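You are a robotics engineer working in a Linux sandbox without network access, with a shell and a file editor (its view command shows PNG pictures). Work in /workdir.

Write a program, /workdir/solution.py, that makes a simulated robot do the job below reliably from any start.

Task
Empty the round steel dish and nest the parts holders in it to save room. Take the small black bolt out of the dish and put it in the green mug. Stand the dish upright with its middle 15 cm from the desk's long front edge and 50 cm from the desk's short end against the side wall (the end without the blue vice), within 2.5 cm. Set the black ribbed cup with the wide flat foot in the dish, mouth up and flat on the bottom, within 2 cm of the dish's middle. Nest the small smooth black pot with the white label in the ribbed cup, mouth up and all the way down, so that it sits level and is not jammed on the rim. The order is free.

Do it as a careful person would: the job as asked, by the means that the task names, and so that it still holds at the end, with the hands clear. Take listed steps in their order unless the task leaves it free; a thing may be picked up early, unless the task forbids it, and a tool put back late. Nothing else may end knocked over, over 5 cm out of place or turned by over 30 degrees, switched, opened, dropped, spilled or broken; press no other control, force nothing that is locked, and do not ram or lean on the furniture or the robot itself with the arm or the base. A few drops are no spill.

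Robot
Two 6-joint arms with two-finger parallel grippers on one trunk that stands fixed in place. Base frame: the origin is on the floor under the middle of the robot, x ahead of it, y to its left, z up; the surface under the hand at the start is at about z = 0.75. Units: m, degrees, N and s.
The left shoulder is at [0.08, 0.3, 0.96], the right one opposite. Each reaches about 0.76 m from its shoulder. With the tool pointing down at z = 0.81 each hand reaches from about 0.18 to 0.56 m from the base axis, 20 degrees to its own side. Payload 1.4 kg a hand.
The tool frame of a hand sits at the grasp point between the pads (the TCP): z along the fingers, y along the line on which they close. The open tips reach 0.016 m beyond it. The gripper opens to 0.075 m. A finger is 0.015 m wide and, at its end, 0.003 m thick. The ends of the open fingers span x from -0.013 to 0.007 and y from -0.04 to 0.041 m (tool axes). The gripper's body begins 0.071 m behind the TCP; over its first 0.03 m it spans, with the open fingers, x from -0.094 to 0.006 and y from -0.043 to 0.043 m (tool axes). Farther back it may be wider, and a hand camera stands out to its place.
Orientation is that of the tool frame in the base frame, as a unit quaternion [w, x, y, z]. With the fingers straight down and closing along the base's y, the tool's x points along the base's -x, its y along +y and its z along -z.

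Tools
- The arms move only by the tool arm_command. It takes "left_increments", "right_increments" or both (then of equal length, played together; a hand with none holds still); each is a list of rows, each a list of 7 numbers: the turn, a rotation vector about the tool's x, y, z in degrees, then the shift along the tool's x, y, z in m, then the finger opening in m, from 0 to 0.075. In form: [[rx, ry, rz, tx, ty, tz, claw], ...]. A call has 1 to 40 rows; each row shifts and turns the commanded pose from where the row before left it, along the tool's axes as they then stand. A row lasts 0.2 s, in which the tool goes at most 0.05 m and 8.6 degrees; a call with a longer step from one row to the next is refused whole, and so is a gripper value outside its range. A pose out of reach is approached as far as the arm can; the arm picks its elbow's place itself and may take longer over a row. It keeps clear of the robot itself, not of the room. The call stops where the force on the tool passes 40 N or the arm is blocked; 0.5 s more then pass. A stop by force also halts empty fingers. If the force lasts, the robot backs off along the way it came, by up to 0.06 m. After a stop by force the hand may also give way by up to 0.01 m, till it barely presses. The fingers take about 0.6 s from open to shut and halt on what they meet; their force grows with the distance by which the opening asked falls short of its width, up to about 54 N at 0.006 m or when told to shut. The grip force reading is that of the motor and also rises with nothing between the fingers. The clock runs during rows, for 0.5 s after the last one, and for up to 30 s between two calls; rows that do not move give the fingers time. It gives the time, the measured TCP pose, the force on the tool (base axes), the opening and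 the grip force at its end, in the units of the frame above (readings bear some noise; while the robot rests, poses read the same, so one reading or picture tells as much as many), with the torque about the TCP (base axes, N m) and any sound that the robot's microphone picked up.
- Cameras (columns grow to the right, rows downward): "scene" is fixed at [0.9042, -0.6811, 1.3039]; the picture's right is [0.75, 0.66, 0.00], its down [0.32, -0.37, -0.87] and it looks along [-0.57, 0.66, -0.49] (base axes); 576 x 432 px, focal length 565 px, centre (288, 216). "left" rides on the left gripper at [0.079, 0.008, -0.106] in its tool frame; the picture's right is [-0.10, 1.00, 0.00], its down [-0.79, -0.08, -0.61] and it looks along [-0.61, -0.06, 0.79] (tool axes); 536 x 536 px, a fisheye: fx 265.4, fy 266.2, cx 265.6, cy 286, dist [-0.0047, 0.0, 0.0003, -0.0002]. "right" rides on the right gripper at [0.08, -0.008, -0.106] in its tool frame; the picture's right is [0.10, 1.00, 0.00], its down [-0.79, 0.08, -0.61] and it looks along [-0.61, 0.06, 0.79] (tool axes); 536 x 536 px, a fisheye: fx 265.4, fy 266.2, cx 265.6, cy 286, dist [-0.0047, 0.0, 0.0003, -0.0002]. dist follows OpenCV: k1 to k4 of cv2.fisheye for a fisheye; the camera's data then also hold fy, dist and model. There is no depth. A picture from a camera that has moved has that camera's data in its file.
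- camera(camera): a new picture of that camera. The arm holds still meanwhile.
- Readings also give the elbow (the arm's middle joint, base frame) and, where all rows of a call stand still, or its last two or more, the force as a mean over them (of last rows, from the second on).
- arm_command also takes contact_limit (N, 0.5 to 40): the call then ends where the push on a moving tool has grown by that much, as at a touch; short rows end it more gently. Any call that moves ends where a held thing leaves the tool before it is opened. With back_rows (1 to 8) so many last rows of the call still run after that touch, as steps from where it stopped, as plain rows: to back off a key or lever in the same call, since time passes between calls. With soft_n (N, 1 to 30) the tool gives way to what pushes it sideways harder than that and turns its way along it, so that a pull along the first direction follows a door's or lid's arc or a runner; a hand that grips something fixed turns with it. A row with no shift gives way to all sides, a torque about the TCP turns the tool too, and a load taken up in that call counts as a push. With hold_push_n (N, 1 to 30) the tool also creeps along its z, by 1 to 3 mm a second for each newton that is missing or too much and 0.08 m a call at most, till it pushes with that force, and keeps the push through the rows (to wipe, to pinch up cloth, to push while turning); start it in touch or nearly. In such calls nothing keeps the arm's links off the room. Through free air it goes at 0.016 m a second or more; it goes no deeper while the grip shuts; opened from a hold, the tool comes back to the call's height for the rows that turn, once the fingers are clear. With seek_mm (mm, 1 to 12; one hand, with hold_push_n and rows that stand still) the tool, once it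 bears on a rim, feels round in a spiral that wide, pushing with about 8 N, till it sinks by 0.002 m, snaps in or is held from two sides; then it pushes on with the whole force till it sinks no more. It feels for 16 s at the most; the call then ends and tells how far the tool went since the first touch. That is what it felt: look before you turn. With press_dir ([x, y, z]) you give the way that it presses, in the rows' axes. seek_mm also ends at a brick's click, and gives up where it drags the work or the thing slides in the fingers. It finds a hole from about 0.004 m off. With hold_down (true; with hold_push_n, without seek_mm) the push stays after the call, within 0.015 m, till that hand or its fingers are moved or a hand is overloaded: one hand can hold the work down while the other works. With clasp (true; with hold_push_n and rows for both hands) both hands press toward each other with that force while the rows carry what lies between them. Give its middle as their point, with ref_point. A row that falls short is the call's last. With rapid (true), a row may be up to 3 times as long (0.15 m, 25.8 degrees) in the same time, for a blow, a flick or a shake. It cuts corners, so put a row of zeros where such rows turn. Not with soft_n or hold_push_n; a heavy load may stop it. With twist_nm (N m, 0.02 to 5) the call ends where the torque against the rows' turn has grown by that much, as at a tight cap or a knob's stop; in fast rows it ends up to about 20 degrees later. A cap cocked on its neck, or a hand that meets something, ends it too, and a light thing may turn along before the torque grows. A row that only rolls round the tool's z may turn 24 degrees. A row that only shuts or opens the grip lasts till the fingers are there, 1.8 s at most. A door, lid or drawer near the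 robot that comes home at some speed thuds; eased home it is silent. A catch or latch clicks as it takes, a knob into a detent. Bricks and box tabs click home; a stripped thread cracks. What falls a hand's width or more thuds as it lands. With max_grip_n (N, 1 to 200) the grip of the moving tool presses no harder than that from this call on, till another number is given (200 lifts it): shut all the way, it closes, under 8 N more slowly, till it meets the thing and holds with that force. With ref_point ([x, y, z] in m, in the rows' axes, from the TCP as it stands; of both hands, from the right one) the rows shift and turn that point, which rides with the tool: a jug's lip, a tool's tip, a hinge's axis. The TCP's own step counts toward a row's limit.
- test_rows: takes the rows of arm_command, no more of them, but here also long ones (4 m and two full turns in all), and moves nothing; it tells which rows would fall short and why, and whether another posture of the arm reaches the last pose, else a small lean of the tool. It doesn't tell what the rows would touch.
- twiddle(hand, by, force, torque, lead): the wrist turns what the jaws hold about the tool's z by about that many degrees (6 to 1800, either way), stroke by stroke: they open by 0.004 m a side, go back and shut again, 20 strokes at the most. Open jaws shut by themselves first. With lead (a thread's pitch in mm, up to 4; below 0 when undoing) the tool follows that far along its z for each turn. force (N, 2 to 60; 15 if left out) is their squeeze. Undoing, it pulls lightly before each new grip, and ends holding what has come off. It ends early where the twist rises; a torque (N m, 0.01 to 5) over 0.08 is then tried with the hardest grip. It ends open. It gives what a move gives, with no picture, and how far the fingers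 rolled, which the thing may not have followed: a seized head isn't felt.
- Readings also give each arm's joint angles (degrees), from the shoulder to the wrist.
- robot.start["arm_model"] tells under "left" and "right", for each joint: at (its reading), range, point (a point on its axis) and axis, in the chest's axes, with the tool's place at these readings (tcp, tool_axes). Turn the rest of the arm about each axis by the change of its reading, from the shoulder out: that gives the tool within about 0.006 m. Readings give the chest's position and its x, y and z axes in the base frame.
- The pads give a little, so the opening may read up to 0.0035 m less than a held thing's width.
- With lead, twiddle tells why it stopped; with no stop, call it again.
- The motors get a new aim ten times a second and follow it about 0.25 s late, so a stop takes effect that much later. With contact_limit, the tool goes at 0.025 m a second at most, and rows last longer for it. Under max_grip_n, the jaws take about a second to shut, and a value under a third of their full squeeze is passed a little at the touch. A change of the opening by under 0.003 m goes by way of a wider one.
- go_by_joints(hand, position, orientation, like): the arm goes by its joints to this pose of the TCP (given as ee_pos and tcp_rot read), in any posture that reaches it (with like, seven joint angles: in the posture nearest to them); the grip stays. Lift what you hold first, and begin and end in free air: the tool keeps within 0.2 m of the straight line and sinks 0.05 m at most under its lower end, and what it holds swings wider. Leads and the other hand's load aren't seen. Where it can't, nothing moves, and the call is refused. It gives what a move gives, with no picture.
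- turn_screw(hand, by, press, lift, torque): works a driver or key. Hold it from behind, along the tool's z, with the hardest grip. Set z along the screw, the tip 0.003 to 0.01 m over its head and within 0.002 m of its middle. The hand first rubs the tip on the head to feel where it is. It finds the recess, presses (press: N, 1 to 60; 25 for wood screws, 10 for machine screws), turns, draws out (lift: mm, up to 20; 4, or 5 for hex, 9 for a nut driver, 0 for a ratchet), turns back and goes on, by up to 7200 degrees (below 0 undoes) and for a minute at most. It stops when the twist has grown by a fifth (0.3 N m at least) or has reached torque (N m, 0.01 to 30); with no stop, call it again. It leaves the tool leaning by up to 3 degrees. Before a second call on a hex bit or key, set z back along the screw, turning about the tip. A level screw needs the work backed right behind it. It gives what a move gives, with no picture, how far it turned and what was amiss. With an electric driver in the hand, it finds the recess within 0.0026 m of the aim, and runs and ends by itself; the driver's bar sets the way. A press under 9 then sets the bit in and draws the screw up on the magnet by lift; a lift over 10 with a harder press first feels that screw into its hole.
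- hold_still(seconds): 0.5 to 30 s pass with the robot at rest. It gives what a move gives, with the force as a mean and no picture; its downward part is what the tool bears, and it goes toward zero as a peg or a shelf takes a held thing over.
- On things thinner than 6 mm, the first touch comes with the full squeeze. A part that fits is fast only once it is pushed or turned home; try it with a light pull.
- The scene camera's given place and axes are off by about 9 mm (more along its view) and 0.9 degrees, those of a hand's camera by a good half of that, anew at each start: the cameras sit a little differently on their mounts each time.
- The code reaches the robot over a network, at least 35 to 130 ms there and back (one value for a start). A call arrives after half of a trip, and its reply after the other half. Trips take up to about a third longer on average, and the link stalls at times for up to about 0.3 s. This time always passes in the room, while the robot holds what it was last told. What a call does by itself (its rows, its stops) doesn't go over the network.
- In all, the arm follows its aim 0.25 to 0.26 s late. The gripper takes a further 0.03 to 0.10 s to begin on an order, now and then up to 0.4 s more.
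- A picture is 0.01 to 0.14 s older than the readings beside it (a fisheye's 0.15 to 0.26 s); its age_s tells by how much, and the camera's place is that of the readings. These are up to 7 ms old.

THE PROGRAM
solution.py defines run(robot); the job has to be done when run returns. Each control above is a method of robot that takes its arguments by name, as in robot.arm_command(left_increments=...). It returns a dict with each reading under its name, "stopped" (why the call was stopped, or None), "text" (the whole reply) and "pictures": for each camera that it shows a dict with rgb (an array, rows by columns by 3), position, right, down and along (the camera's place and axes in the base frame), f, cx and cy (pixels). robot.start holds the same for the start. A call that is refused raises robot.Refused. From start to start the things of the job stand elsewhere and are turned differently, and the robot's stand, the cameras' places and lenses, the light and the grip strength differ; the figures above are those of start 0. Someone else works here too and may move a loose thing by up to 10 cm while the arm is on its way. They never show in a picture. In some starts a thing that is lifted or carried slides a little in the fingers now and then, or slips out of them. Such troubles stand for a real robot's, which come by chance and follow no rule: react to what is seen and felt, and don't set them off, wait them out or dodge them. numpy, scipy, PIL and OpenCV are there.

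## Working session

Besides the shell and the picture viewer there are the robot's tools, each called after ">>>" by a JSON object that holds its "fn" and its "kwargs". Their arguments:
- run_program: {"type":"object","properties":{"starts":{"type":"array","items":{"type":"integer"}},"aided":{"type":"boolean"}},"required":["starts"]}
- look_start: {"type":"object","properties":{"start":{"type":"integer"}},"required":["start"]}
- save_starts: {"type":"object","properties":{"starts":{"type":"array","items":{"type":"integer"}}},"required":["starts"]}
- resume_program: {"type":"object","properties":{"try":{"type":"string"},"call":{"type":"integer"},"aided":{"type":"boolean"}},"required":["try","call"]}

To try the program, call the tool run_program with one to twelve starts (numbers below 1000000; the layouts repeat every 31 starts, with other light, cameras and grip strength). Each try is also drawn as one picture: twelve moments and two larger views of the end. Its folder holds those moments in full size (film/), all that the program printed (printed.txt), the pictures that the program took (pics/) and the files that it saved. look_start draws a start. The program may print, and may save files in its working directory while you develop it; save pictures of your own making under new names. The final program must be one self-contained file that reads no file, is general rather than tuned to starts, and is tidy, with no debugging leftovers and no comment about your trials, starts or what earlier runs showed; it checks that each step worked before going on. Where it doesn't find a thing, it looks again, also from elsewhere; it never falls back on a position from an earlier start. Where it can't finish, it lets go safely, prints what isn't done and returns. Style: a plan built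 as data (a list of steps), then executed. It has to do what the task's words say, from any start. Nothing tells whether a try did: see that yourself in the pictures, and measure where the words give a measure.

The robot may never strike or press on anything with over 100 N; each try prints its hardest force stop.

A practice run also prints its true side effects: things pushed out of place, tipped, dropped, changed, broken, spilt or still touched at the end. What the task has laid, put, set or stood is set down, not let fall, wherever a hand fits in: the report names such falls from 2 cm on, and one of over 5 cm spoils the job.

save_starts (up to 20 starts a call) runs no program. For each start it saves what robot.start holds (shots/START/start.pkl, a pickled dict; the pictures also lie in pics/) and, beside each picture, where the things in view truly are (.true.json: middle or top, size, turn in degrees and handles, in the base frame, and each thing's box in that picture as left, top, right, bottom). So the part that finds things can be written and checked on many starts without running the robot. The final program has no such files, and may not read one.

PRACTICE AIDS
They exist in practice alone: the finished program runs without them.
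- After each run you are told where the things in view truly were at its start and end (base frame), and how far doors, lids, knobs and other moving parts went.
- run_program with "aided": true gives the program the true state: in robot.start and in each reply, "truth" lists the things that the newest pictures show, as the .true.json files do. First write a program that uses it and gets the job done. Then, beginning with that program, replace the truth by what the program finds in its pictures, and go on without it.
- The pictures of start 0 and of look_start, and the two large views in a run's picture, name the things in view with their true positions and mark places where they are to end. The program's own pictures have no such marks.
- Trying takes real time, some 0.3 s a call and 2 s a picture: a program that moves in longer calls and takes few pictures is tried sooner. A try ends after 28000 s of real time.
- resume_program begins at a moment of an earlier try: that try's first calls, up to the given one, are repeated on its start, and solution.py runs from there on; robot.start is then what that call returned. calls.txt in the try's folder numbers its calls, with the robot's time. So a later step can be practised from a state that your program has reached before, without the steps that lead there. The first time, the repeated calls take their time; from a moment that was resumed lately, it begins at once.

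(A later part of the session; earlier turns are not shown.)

View /workdir/dev/m1.png

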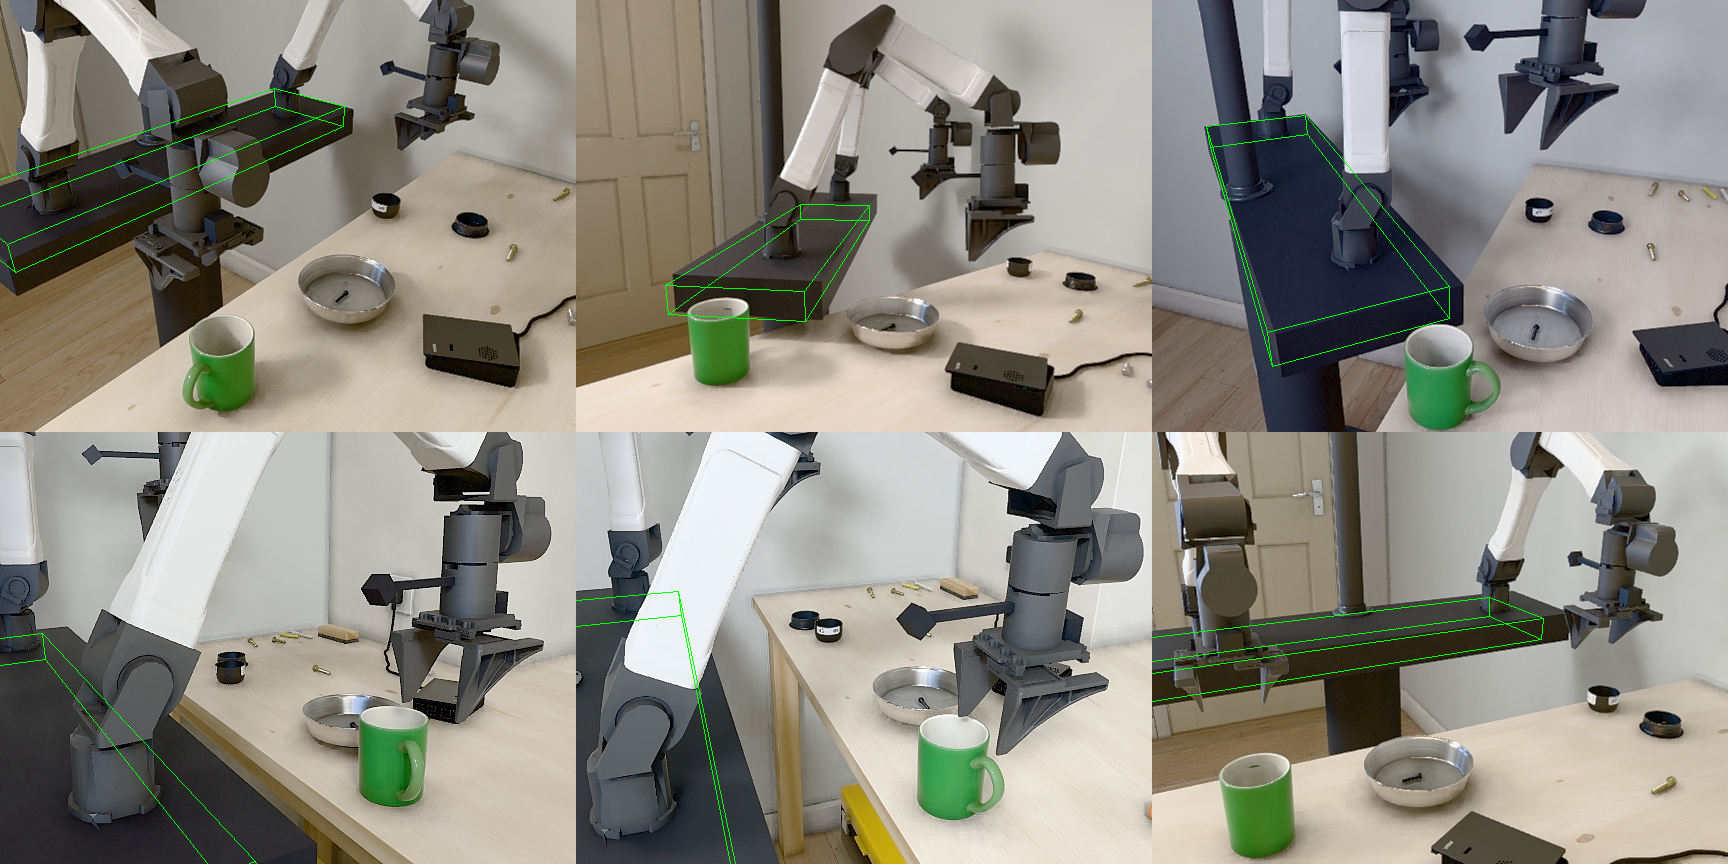

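```bash
cd /workdir; cat > dev/p1_head.py <<'E'
"""Put the bolt in the mug, stand the dish on its spot, and nest the ribbed cup and the pot in it.

The hands first survey the desk and calibrate themselves on their own fingertips and on the room's
straight lines. Every grasp and every set-down is then aimed from close by with the hand's camera.

Lengths are in m. A "stance" is a tool orientation (yaw, lean, cant) in degrees: the tool points down,
its camera looks along the yaw, the fingers lean outward by lean, and their closing line tilts by cant.
"""
from collections import namedtuple

import cv2
import numpy as np
from scipy.ndimage import gaussian_filter1d, maximum_filter1d
from scipy.optimize import least_squares
from scipy.signal import fftconvolve, find_peaks
from scipy.spatial.transform import Rotation

DESK = 0.75
FROM_FRONT, FROM_END = 0.15, 0.50
UP = np.array([0.0, 0.0, 1.0])

OPEN = 0.075
TIP = np.array([0.006, 0.0, 0.016])  # the fingers' leading corner, in tool axes
# A finger's cross-sections: tool z, tool x of its far edge, thickness at the near and at the far edge.
FINGER = [(0.016, -0.007, 0.003, 0.003), (-0.012, -0.031, 0.012, 0.006), (-0.040, -0.060, 0.028, 0.012),
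          (-0.055, -0.094, 0.036, 0.02), (-0.070, -0.094, 0.036, 0.036)]
SHELF = np.array([[-0.09, -0.425, 0.80], [0.155, 0.425, 0.86]])  # the part of the trunk that bears the arms


class Setback(Exception):
    """A step did not work out this time."""


def turn(vector):
    return Rotation.from_rotvec(vector).as_matrix()


def unit(v):
    return v / np.linalg.norm(v, axis=-1, keepdims=True)


def heading(degrees):
    a = np.radians(degrees)
    return np.stack([np.cos(a), np.sin(a), 0 * a], -1)


def bearing(v):
    return np.degrees(np.arctan2(v[..., 1], v[..., 0]))


def wrap(degrees):
    return (degrees + 180) % 360 - 180


def apart(a, b):
    return np.linalg.norm((a - b)[..., :2], axis=-1)


def axes_of(stance):
    yaw, lean, cant = np.moveaxis(np.asarray(stance, float), -1, 0)
    return Rotation.from_euler("ZXY", np.stack([yaw, cant, 180 - lean], -1), degrees=True).as_matrix()


def stance_of(axes):
    yaw, cant, pitch = Rotation.from_matrix(axes).as_euler("ZXY", degrees=True)
    return np.array([yaw, wrap(180 - pitch), cant])


def picture_axes(picture):
    return Rotation.from_matrix(np.stack([picture["right"], picture["down"], picture["along"]], 1)).as_matrix()


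def box_corners(xs, ys, zs):
    return np.array([[x, y, z] for x in xs for y in ys for z in zs], float)


def finger_sections(opening, side):
    return [np.array([[x, side * (opening / 2 + t), z] for x, t in ((0.007, 0), (0.007, near), (far, thin), (far, 0))])
            for z, far, near, thin in FINGER]


E
cat > dev/p2_arm.py <<'E'
class Arm:
    """One arm. Its poses are those of the fingertips' leading corner, with the wrist's errors taken out."""

    def __init__(self, robot, side):
        self.robot, self.side, self.reading = robot, side, robot.start
        self.sign = 1 if side == "left" else -1
        self.opening = OPEN
        self.load = None
        self.wrist_error = np.zeros(3)
        tcp, axes = self.read_pose()
        picture = robot.start["pictures"][side]
        self.camera_place = (picture["position"] - tcp) @ axes
        self.camera_axes = axes.T @ picture_axes(picture)

        model = robot.start["arm_model"][side]
        point, roll_axis = np.array(model["point"]), np.array(model["axis"][6])
        wrist = point[6] + roll_axis * ((point[5] - point[6]) @ roll_axis)
        self.wrist = np.array(model["tool_axes"]) @ (wrist - model["tcp"])
        self.base = np.array([*point[0, :2], point[1, 2]]) + robot.start["chest position"]
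        self.links = [apart(point[1], point[0]), *np.linalg.norm([point[3] - point[1], point[4] - point[3], wrist - point[4]], axis=1)]

    def read_pose(self):
        w, x, y, z = self.reading[self.side + "_tcp_rot"]
        return np.array(self.reading[self.side + "_ee_pos"]), Rotation.from_quat([x, y, z, w]).as_matrix()

    def wrist_axes(self, tcp, axes):
        """The three wrist joints' axes, as rows."""
        pitch = heading(bearing(tcp + axes @ self.wrist - self.base) + 90)
        return np.array([pitch, unit(np.cross(pitch, axes[:, 2])), axes[:, 2]])

    def true_axes(self, tcp, axes, direction=1):
        return turn(direction * self.wrist_error @ self.wrist_axes(tcp, axes)) @ axes

    def pose(self):
        tcp, axes = self.read_pose()
        axes = self.true_axes(tcp, axes)
        return tcp + axes @ TIP, axes

    @property
    def tip(self):
        return self.pose()[0]

    @property
    def stance(self):
        return stance_of(self.pose()[1])

    @property
    def width(self):
        return self.reading[self.side + "_width"]

    def strain(self, tips, axes):
        """How near these poses take the joints to their ends: 0 is easy, 1 is the most that will do."""
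        offset, upper, fore, hand = self.links
        wrist = tips + axes @ (self.wrist - TIP) - self.base
        ahead = heading(bearing(wrist))
        across = np.cross(UP, ahead)
        x, z = axes[..., 0], axes[..., 2]
        down = unit(z - across * (z * across).sum(-1, keepdims=True))
        joint = wrist - hand * down - offset * ahead
        span = np.linalg.norm(joint, axis=-1)
        bend = np.arccos(np.clip((span ** 2 - upper ** 2 - fore ** 2) / (2 * upper * fore), -1, 1))
        shoulder = np.arctan2((joint * ahead).sum(-1), joint[..., 2]) - np.arcsin(fore * np.sin(bend) / span)
        pitch = wrap(np.degrees(np.arctan2((down * ahead).sum(-1), down[..., 2]) - shoulder - bend)) - 14
        level = np.cross(across, down)
        roll = np.degrees(np.arctan2((np.cross(level, x) * z).sum(-1), (level * x).sum(-1)))
        terms = [(span - (upper + fore - 0.045)) / 0.04, (np.degrees(bend) - 135) / 20, (abs(pitch) - 76) / 10,
                 (abs(roll) - 90) / 22, (abs(bearing(wrist)) - 110) / 25]
        return np.maximum(np.max(terms, 0), 0)

    def command(self, rows, **options):
        for i in range(0, len(rows), 40):
            self.reading = self.robot.arm_command(**{self.side + "_increments": rows[i:i + 40]}, **options)
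            if self.reading["stopped"]:
                return False
        return True

    def follow(self, path, step=0.04, **options):
        """Goes through (tip, stance) waypoints; False if the robot stopped on the way."""
        tcp, axes = self.read_pose()
        rows = []
        for tip, stance in path:
            goal_axes = axes_of(stance)
            goal = tip - goal_axes @ TIP
            spin = Rotation.from_matrix(axes.T @ self.true_axes(goal, goal_axes, -1)).as_rotvec()
            count = int(max(np.linalg.norm(goal - tcp) / step, np.degrees(np.linalg.norm(spin)) / 8)) + 1
            for _ in range(count):
                rows.append([float(v) for v in (*np.degrees(spin) / count, *(goal - tcp) @ axes / count, self.opening)])
                axes = axes @ turn(spin / count)
            tcp = goal
        return self.command(rows, **options)

    def settle(self, tip, stance, within=0.0015, tries=5, step=0.02):
        """Goes straight to a pose and takes up what the soft joints leave short."""
        for _ in range(tries):
            if not self.follow([(tip, stance)], step):
                raise Setback(f"the {self.side} arm was stopped: {self.reading['stopped']}")
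            if np.linalg.norm(self.tip - tip) < within:
                break

    def grip(self, opening, rows=2, **options):
        self.opening = opening
        self.command([[0, 0, 0, 0, 0, 0, opening]] * rows, **options)

    def snap(self):
        """A picture with the readings that belong to it."""
        picture = self.robot.camera(camera=self.side)["pictures"][self.side]
        return Shot(self, picture, *self.read_pose(), self.width)


Shot = namedtuple("Shot", "arm picture tcp axes opening")


E
cat > dev/log_tail.py <<'E'


import pickle as _pickle, traceback as _tb
class _Logged:
    def __init__(s, robot):
        s._r, s.start, s.Refused, s.log, s.last = robot, robot.start, robot.Refused, [], robot.start
    def __getattr__(s, name):
        def call(**k):
            r = getattr(s._r, name)(**k)
            if name == 'camera': s.log.append((k['camera'], len(s.calls), {**s.last, **r}))
            elif 'time' in r: s.last = r
            s.calls.append((name, k, {a: b for a, b in r.items() if a not in ('pictures', 'text')}))
            return r
        return call
_run = run
def run(robot):
    global LOG
    LOG = _Logged(robot); LOG.calls = []
    try: _run(LOG)
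    finally:
        _pickle.dump((robot.start, LOG.log), open('log.pkl', 'wb')); _pickle.dump(LOG.calls, open('calls.pkl', 'wb'))
E
cat dev/p1_head.py dev/p2_arm.py - dev/log_tail.py > solution.py <<'E'
def run(robot):
    for side in ('left','right'):
        a=Arm(robot,side); s=a.sign
        P=[(0.27,0.22,1.01,0),(0.33,0.12,1.01,-40),(0.27,0.26,1.01,0)] if side=='left' else [(0.33,-0.12,1.01,30),(0.33,-0.30,1.01,0),(0.27,-0.44,1.0,-50),(0.27,-0.28,1.01,0)]
        a.follow([(a.tip*[1,1,0]+[0,0,max(0.92,a.tip[2])],a.stance)])
        for x,y,z,yaw in P:
            t=np.array([x,y,z]); ok=a.follow([(t,(yaw,0,0))]); a.snap()
            if not ok or np.linalg.norm(a.tip-t)>0.012: print(side,t,(a.tip-t).round(3),a.strain(t,axes_of((yaw,0,0))),a.reading[side+'_joint angles'],a.reading['stopped'])
E
```

```text
(no output)
```

>>> {"fn": "run_program", "kwargs": {"starts": [3,4,6,8,10,20]}}

```text
start 3: the program ran to its end; ended at 14 s after 16 calls; force stops 0; side effects: none; picture: runs/008_start3/film.png
truly, at the start (base frame, m): short five-millimetre bolt middle [0.56, -0.041, 0.767], turned -90.0 degrees; mug middle [0.476, -0.192, 0.797], turned 126.0 degrees; steel parts dish middle [0.56, -0.03, 0.771], turned -90.0 degrees; desk front strip top [0.545, -0.5, 0.75], turned -90.0 degrees; ribbed end cap middle [0.599, 0.308, 0.762], turned -113.0 degrees; small black pot middle [0.476, 0.397, 0.767], turned 121.0 degrees; medium eight-millimetre bolt middle [0.708, 0.273, 0.755], turned -80.0 degrees; cross screwdriver middle [0.715, -0.45, 0.765], turned -82.0 degrees; long eight-millimetre bolt middle [0.701, 0.563, 0.755], turned -100.0 degrees; yellow bolt middle [0.715, -0.59, 0.768], turned -78.0 degrees; yellow nut middle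 [0.715, -0.59, 0.764], turned -78.0 degrees
truly, at the end (base frame, m): short five-millimetre bolt middle [0.56, -0.041, 0.767], turned -90.0 degrees; mug middle [0.476, -0.192, 0.797], turned 126.0 degrees; steel parts dish middle [0.56, -0.03, 0.771], turned -90.0 degrees; desk front strip top [0.545, -0.5, 0.75], turned -90.0 degrees; ribbed end cap middle [0.599, 0.308, 0.762], turned -113.0 degrees; small black pot middle [0.476, 0.397, 0.767], turned 121.0 degrees
left [0.33 0.12 1.01] [-0.026  0.042  0.004] 1.5346725197843114 [28.6, 13.1, 0.0, 78.3, 87.7, 90.1, 5.1] None
right [ 0.33 -0.12  1.01] [ 0.003 -0.022 -0.006] 1.5348213250407752 [29.7, 20.7, 0.0, 70.6, 87.4, 90.1, 2.8] None

start 4: the program ran to its end; ended at 15 s after 16 calls; force stops 0; side effects: none; picture: runs/008_start4/film.png
truly, at the start (base frame, m): short five-millimetre bolt middle [0.261, -0.39, 0.767], turned -135.0 degrees; mug middle [0.038, -0.511, 0.797], turned 95.0 degrees; steel parts dish middle [0.269, -0.382, 0.771], turned -135.0 degrees; ribbed end cap middle [0.651, -0.089, 0.762], turned 102.0 degrees; small black pot middle [0.535, -0.028, 0.767], turned 178.0 degrees; controller power button middle [0.416, -0.472, 0.768], slid to -0.0 (shut 0.0, open 0.002); medium eight-millimetre bolt middle [0.587, -0.273, 0.755], turned -125.0 degrees; vented controller lid middle [0.415, -0.517, 0.784], turned -106.0 degrees; black controller box middle [0.422, -0.52, 0.766], turned -114.0 degrees; long six-millimetre bolt middle [0.607, -0.448, 0.754], turned 65.0 degrees; black controller box cord middle [0.668, -0.417, 0.764]; short six-millimetre bolt middle [0.63, -0.486, 0.754], turned 15.0 degrees; controller plug middle [0.826, -0.402, 0.88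], turned -135.0 degrees
truly, at the end (base frame, m): short five-millimetre bolt middle [0.261, -0.39, 0.767], turned -135.0 degrees; mug middle [0.038, -0.511, 0.797], turned 95.0 degrees; steel parts dish middle [0.269, -0.382, 0.771], turned -135.0 degrees; ribbed end cap middle [0.651, -0.089, 0.762], turned 102.0 degrees; small black pot middle [0.535, -0.028, 0.767], turned 178.0 degrees; vented controller lid middle [0.415, -0.517, 0.784], turned -106.0 degrees; black controller box middle [0.422, -0.52, 0.766], turned -114.0 degrees; medium eight-millimetre bolt middle [0.587, -0.273, 0.755], turned -125.0 degrees
truly, parts that move: controller power button slides from 0 (shut) to 2 (open) mm: -0 at the start, -0 to -0 on the way, -0 at the end
left [0.33 0.12 1.01] [-0.02   0.033  0.003] 1.5289685947395752 [29.9, 14.8, 0.0, 76.4, 87.5, 90.1, 3.6] None
right [ 0.33 -0.12  1.01] [ 0.005 -0.02  -0.008] 1.532511856313579 [29.6, 21.2, 0.0, 70.2, 87.3, 89.9, 2.9] None

start 6: the program ran to its end; ended at 14 s after 16 calls; force stops 0; side effects: none; picture: runs/008_start6/film.png
truly, at the start (base frame, m): short five-millimetre bolt middle [0.46, -0.141, 0.767], turned -90.0 degrees; mug middle [0.505, -0.314, 0.797], turned -20.0 degrees; steel parts dish middle [0.46, -0.13, 0.771], turned -90.0 degrees; desk front strip top [0.445, -0.6, 0.75], turned -90.0 degrees; ribbed end cap middle [0.378, 0.26, 0.762], turned 174.0 degrees; small black pot middle [0.498, 0.237, 0.767], turned 117.0 degrees; medium eight-millimetre bolt middle [0.608, 0.173, 0.755], turned -80.0 degrees; long eight-millimetre bolt middle [0.601, 0.463, 0.755], turned -100.0 degrees; vented controller lid middle [0.659, -0.122, 0.784], turned -61.0 degrees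; short eight-millimetre bolt middle [0.666, 0.449, 0.755], turned -60.0 degrees; cross screwdriver middle [0.615, -0.55, 0.765], turned -82.0 degrees; black controller box middle [0.666, -0.119, 0.766], turned -69.0 degrees; chalk stub middle [0.719, 0.488, 0.755], turned -66.0 degrees; chalk stick middle [0.751, 0.478, 0.755], turned -80.0 degrees; black controller box cord middle [0.767, 0.128, 0.764]; long six-millimetre bolt middle [0.745, 0.063, 0.754], turned 110.0 degrees
truly, at the end (base frame, m): short five-millimetre bolt middle [0.46, -0.141, 0.767], turned -90.0 degrees; mug middle [0.505, -0.314, 0.797], turned -20.0 degrees; steel parts dish middle [0.46, -0.13, 0.771], turned -90.0 degrees; desk front strip top [0.445, -0.6, 0.75], turned -90.0 degrees; ribbed end cap middle [0.378, 0.26, 0.762], turned 174.0 degrees; small black pot middle [0.498, 0.237, 0.767], turned 117.0 degrees; medium eight-millimetre bolt middle [0.608, 0.173, 0.755], turned -80.0 degrees
left [0.33 0.12 1.01] [-0.019  0.033  0.002] 1.5327080952500238 [30.0, 15.1, 0.0, 76.2, 87.5, 90.2, 2.7] None
right [ 0.33 -0.12  1.01] [ 0.007 -0.022 -0.005] 1.532322148366569 [29.3, 21.2, 0.0, 69.7, 87.4, 90.1, 2.4] None

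start 8: the program ran to its end; ended at 14 s after 16 calls; force stops 0; side effects: none; picture: runs/008_start8/film.png
truly, at the start (base frame, m): short five-millimetre bolt middle [0.46, -0.091, 0.767], turned -90.0 degrees; mug middle [0.529, -0.273, 0.797], turned -141.0 degrees; steel parts dish middle [0.46, -0.08, 0.771], turned -90.0 degrees; desk front strip top [0.445, -0.55, 0.75], turned -90.0 degrees; ribbed end cap middle [0.403, 0.249, 0.762], turned 113.0 degrees; small black pot middle [0.366, 0.35, 0.767], turned -58.0 degrees; cross screwdriver middle [0.615, -0.5, 0.765], turned -82.0 degrees; vented controller lid middle [0.659, -0.072, 0.784], turned -61.0 degrees; black controller box middle [0.666, -0.069, 0.766], turned -69.0 degrees; yellow bolt middle [0.615, -0.64, 0.768], turned -78.0 degrees; yellow nut middle [0.615, -0.64, 0.764], turned -78.0 degrees
truly, at the end (base frame, m): short five-millimetre bolt middle [0.46, -0.091, 0.767], turned -90.0 degrees; mug middle [0.529, -0.273, 0.797], turned -141.0 degrees; steel parts dish middle [0.46, -0.08, 0.771], turned -90.0 degrees; desk front strip top [0.445, -0.55, 0.75], turned -90.0 degrees; ribbed end cap middle [0.403, 0.249, 0.762], turned 113.0 degrees; small black pot middle [0.366, 0.35, 0.767], turned -58.0 degrees; medium eight-millimetre bolt middle [0.608, 0.223, 0.755], turned -80.0 degrees
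left [0.33 0.12 1.01] [-0.019  0.026 -0.   ] 1.5336787238559964 [31.2, 16.5, 0.0, 75.0, 87.8, 89.8, 1.5] None
right [ 0.33 -0.12  1.01] [ 0.008 -0.021 -0.008] 1.5381271589962524 [29.5, 21.8, 0.0, 69.6, 87.3, 90.3, 2.7] None

start 10: the program ran to its end; ended at 15 s after 16 calls; force stops 0; side effects: none; picture: runs/008_start10/film.png
truly, at the start (base frame, m): short five-millimetre bolt middle [0.261, -0.46, 0.767], turned -135.0 degrees; mug middle [0.099, -0.53, 0.797], turned -49.0 degrees; steel parts dish middle [0.269, -0.453, 0.771], turned -135.0 degrees; ribbed end cap middle [0.584, -0.223, 0.762], turned 114.0 degrees; small black pot middle [0.486, -0.135, 0.767], turned -71.0 degrees; vented controller lid middle [0.415, -0.588, 0.784], turned -106.0 degrees; black controller box middle [0.422, -0.59, 0.766], turned -114.0 degrees; medium eight-millimetre bolt middle [0.587, -0.343, 0.755], turned -125.0 degrees
truly, at the end (base frame, m): short five-millimetre bolt middle [0.261, -0.46, 0.767], turned -135.0 degrees; mug middle [0.099, -0.53, 0.797], turned -49.0 degrees; steel parts dish middle [0.269, -0.453, 0.771], turned -135.0 degrees; ribbed end cap middle [0.584, -0.223, 0.762], turned 114.0 degrees; small black pot middle [0.486, -0.135, 0.767], turned -71.0 degrees; vented controller lid middle [0.415, -0.588, 0.784], turned -106.0 degrees; medium eight-millimetre bolt middle [0.587, -0.343, 0.755], turned -125.0 degrees; black controller box middle [0.422, -0.59, 0.766], turned -114.0 degrees
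truly, parts that move: controller power button slides from 0 (shut) to 2 (open) mm: -0 at the start, -0 to -0 on the way, -0 at the end
left [0.33 0.12 1.01] [-0.019  0.031  0.002] 1.5360645908505943 [30.2, 15.1, 0.0, 76.0, 87.5, 90.0, 2.8] None
right [ 0.33 -0.12  1.01] [-0.013 -0.058  0.001] 1.5370739072538242 [25.1, 14.1, 0.0, 77.8, 87.3, 89.9, 1.5] None

start 20: the program ran to its end; ended at 14 s after 16 calls; force stops 0; side effects: none; picture: runs/008_start20/film.png
truly, at the start (base frame, m): short five-millimetre bolt middle [0.56, -0.091, 0.767], turned -90.0 degrees; mug middle [0.582, -0.369, 0.797], turned 24.0 degrees; steel parts dish middle [0.56, -0.08, 0.771], turned -90.0 degrees; desk front strip top [0.545, -0.55, 0.75], turned -90.0 degrees; ribbed end cap middle [0.589, 0.375, 0.762], turned -75.0 degrees; small black pot middle [0.451, 0.35, 0.767], turned -118.0 degrees; medium eight-millimetre bolt middle [0.708, 0.223, 0.755], turned -80.0 degrees; cross screwdriver middle [0.715, -0.5, 0.765], turned -82.0 degrees; long eight-millimetre bolt middle [0.701, 0.513, 0.755], turned -100.0 degrees; vented controller lid middle [0.759, -0.072, 0.784], turned -61.0 degrees; short eight-millimetre bolt middle [0.766, 0.499, 0.755], turned -60.0 degrees; black controller box middle [0.766, -0.069, 0.766], turned -69.0 degrees
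truly, at the end (base frame, m): short five-millimetre bolt middle [0.56, -0.091, 0.767], turned -90.0 degrees; mug middle [0.582, -0.369, 0.797], turned 24.0 degrees; steel parts dish middle [0.56, -0.08, 0.771], turned -90.0 degrees; desk front strip top [0.545, -0.55, 0.75], turned -90.0 degrees; ribbed end cap middle [0.589, 0.375, 0.762], turned -75.0 degrees; small black pot middle [0.451, 0.35, 0.767], turned -118.0 degrees
left [0.33 0.12 1.01] [-0.02   0.032  0.001] 1.535095582584472 [30.4, 15.5, 0.0, 76.0, 87.6, 90.5, 3.0] None
right [ 0.33 -0.12  1.01] [ 0.004 -0.016 -0.007] 1.536292202377672 [30.4, 21.7, 0.0, 69.4, 87.7, 90.2, 3.6] None
```

```bash
cd /workdir && ls . dev runs && cat dev/p1_head.py dev/p2_arm.py dev/log_tail.py
```

```text
.:
dev
pics
runs
shots
solution.py
start0

dev:
base.py
log_tail.py
m1.png
m2.png
manh.py
mont.py
p1_head.py
p2_arm.py
pnp.py
pnp0.py
shape.py
shape2.py
shape3.py
show.py
summ.py
summ2.py
tips.py
vis.py

runs:
003_start4
004_start0
005_start0
005_start1
005_start2
006_start0
006_start1
006_start2
007_start1
008_start10
008_start20
008_start3
008_start4
008_start6
008_start8
"""Put the bolt in the mug, stand the dish on its spot, and nest the ribbed cup and the pot in it.

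The hands first survey the desk and calibrate themselves on their own fingertips and on the room's
straight lines. Every grasp and every set-down is then aimed from close by with the hand's camera.

Lengths are in m. A "stance" is a tool orientation (yaw, lean, cant) in degrees: the tool points down,
its camera looks along the yaw, the fingers lean outward by lean, and their closing line tilts by cant.
"""
from collections import namedtuple

import cv2
import numpy as np
from scipy.ndimage import gaussian_filter1d, maximum_filter1d
from scipy.optimize import least_squares
from scipy.signal import fftconvolve, find_peaks
from scipy.spatial.transform import Rotation

DESK = 0.75
FROM_FRONT, FROM_END = 0.15, 0.50
UP = np.array([0.0, 0.0, 1.0])

OPEN = 0.075
TIP = np.array([0.006, 0.0, 0.016])  # the fingers' leading corner, in tool axes
# A finger's cross-sections: tool z, tool x of its far edge, thickness at the near and at the far edge.
FINGER = [(0.016, -0.007, 0.003, 0.003), (-0.012, -0.031, 0.012, 0.006), (-0.040, -0.060, 0.028, 0.012),
          (-0.055, -0.094, 0.036, 0.02), (-0.070, -0.094, 0.036, 0.036)]
SHELF = np.array([[-0.09, -0.425, 0.80], [0.155, 0.425, 0.86]])  # the part of the trunk that bears the arms


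class Setback(Exception):
    """A step did not work out this time."""


def turn(vector):
    return Rotation.from_rotvec(vector).as_matrix()


def unit(v):
    return v / np.linalg.norm(v, axis=-1, keepdims=True)


def heading(degrees):
    a = np.radians(degrees)
    return np.stack([np.cos(a), np.sin(a), 0 * a], -1)


def bearing(v):
    return np.degrees(np.arctan2(v[..., 1], v[..., 0]))


def wrap(degrees):
    return (degrees + 180) % 360 - 180


def apart(a, b):
    return np.linalg.norm((a - b)[..., :2], axis=-1)


def axes_of(stance):
    yaw, lean, cant = np.moveaxis(np.asarray(stance, float), -1, 0)
    return Rotation.from_euler("ZXY", np.stack([yaw, cant, 180 - lean], -1), degrees=True).as_matrix()


def stance_of(axes):
    yaw, cant, pitch = Rotation.from_matrix(axes).as_euler("ZXY", degrees=True)
    return np.array([yaw, wrap(180 - pitch), cant])


def picture_axes(picture):
    return Rotation.from_matrix(np.stack([picture["right"], picture["down"], picture["along"]], 1)).as_matrix()


def box_corners(xs, ys, zs):
    return np.array([[x, y, z] for x in xs for y in ys for z in zs], float)


def finger_sections(opening, side):
    return [np.array([[x, side * (opening / 2 + t), z] for x, t in ((0.007, 0), (0.007, near), (far, thin), (far, 0))])
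            for z, far, near, thin in FINGER]


class Arm:
    """One arm. Its poses are those of the fingertips' leading corner, with the wrist's errors taken out."""

    def __init__(self, robot, side):
        self.robot, self.side, self.reading = robot, side, robot.start
        self.sign = 1 if side == "left" else -1
        self.opening = OPEN
        self.load = None
        self.wrist_error = np.zeros(3)
        tcp, axes = self.read_pose()
        picture = robot.start["pictures"][side]
        self.camera_place = (picture["position"] - tcp) @ axes
        self.camera_axes = axes.T @ picture_axes(picture)

        model = robot.start["arm_model"][side]
        point, roll_axis = np.array(model["point"]), np.array(model["axis"][6])
        wrist = point[6] + roll_axis * ((point[5] - point[6]) @ roll_axis)
        self.wrist = np.array(model["tool_axes"]) @ (wrist - model["tcp"])
        self.base = np.array([*point[0, :2], point[1, 2]]) + robot.start["chest position"]
        self.links = [apart(point[1], point[0]), *np.linalg.norm([point[3] - point[1], point[4] - point[3], wrist - point[4]], axis=1)]

    def read_pose(self):
        w, x, y, z = self.reading[self.side + "_tcp_rot"]
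        return np.array(self.reading[self.side + "_ee_pos"]), Rotation.from_quat([x, y, z, w]).as_matrix()

    def wrist_axes(self, tcp, axes):
        """The three wrist joints' axes, as rows."""
        pitch = heading(bearing(tcp + axes @ self.wrist - self.base) + 90)
        return np.array([pitch, unit(np.cross(pitch, axes[:, 2])), axes[:, 2]])

    def true_axes(self, tcp, axes, direction=1):
        return turn(direction * self.wrist_error @ self.wrist_axes(tcp, axes)) @ axes

    def pose(self):
        tcp, axes = self.read_pose()
        axes = self.true_axes(tcp, axes)
        return tcp + axes @ TIP, axes

    @property
    def tip(self):
        return self.pose()[0]

    @property
    def stance(self):
        return stance_of(self.pose()[1])

    @property
    def width(self):
        return self.reading[self.side + "_width"]

    def strain(self, tips, axes):
        """How near these poses take the joints to their ends: 0 is easy, 1 is the most that will do."""
        offset, upper, fore, hand = self.links
        wrist = tips + axes @ (self.wrist - TIP) - self.base
        ahead = heading(bearing(wrist))
        across = np.cross(UP, ahead)
        x, z = axes[..., 0], axes[..., 2]
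        down = unit(z - across * (z * across).sum(-1, keepdims=True))
        joint = wrist - hand * down - offset * ahead
        span = np.linalg.norm(joint, axis=-1)
        bend = np.arccos(np.clip((span ** 2 - upper ** 2 - fore ** 2) / (2 * upper * fore), -1, 1))
        shoulder = np.arctan2((joint * ahead).sum(-1), joint[..., 2]) - np.arcsin(fore * np.sin(bend) / span)
        pitch = wrap(np.degrees(np.arctan2((down * ahead).sum(-1), down[..., 2]) - shoulder - bend)) - 14
        level = np.cross(across, down)
        roll = np.degrees(np.arctan2((np.cross(level, x) * z).sum(-1), (level * x).sum(-1)))
        terms = [(span - (upper + fore - 0.045)) / 0.04, (np.degrees(bend) - 135) / 20, (abs(pitch) - 76) / 10,
                 (abs(roll) - 90) / 22, (abs(bearing(wrist)) - 110) / 25]
        return np.maximum(np.max(terms, 0), 0)

    def command(self, rows, **options):
        for i in range(0, len(rows), 40):
            self.reading = self.robot.arm_command(**{self.side + "_increments": rows[i:i + 40]}, **options)
            if self.reading["stopped"]:
                return False
        return True

    def follow(self, path, step=0.04, **options):
        """Goes through (tip, stance) waypoints; False if the robot stopped on the way."""
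        tcp, axes = self.read_pose()
        rows = []
        for tip, stance in path:
            goal_axes = axes_of(stance)
            goal = tip - goal_axes @ TIP
            spin = Rotation.from_matrix(axes.T @ self.true_axes(goal, goal_axes, -1)).as_rotvec()
            count = int(max(np.linalg.norm(goal - tcp) / step, np.degrees(np.linalg.norm(spin)) / 8)) + 1
            for _ in range(count):
                rows.append([float(v) for v in (*np.degrees(spin) / count, *(goal - tcp) @ axes / count, self.opening)])
                axes = axes @ turn(spin / count)
            tcp = goal
        return self.command(rows, **options)

    def settle(self, tip, stance, within=0.0015, tries=5, step=0.02):
        """Goes straight to a pose and takes up what the soft joints leave short."""
        for _ in range(tries):
            if not self.follow([(tip, stance)], step):
                raise Setback(f"the {self.side} arm was stopped: {self.reading['stopped']}")
            if np.linalg.norm(self.tip - tip) < within:
                break

    def grip(self, opening, rows=2, **options):
        self.opening = opening
        self.command([[0, 0, 0, 0, 0, 0, opening]] * rows, **options)

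    def snap(self):
        """A picture with the readings that belong to it."""
        picture = self.robot.camera(camera=self.side)["pictures"][self.side]
        return Shot(self, picture, *self.read_pose(), self.width)


Shot = namedtuple("Shot", "arm picture tcp axes opening")




import pickle as _pickle, traceback as _tb
class _Logged:
    def __init__(s, robot):
        s._r, s.start, s.Refused, s.log, s.last = robot, robot.start, robot.Refused, [], robot.start
    def __getattr__(s, name):
        def call(**k):
            r = getattr(s._r, name)(**k)
            if name == 'camera': s.log.append((k['camera'], len(s.calls), {**s.last, **r}))
            elif 'time' in r: s.last = r
            s.calls.append((name, k, {a: b for a, b in r.items() if a not in ('pictures', 'text')}))
            return r
        return call
_run = run
def run(robot):
    global LOG
    LOG = _Logged(robot); LOG.calls = []
    try: _run(LOG)
    finally:
        _pickle.dump((robot.start, LOG.log), open('log.pkl', 'wb')); _pickle.dump(LOG.calls, open('calls.pkl', 'wb'))
```

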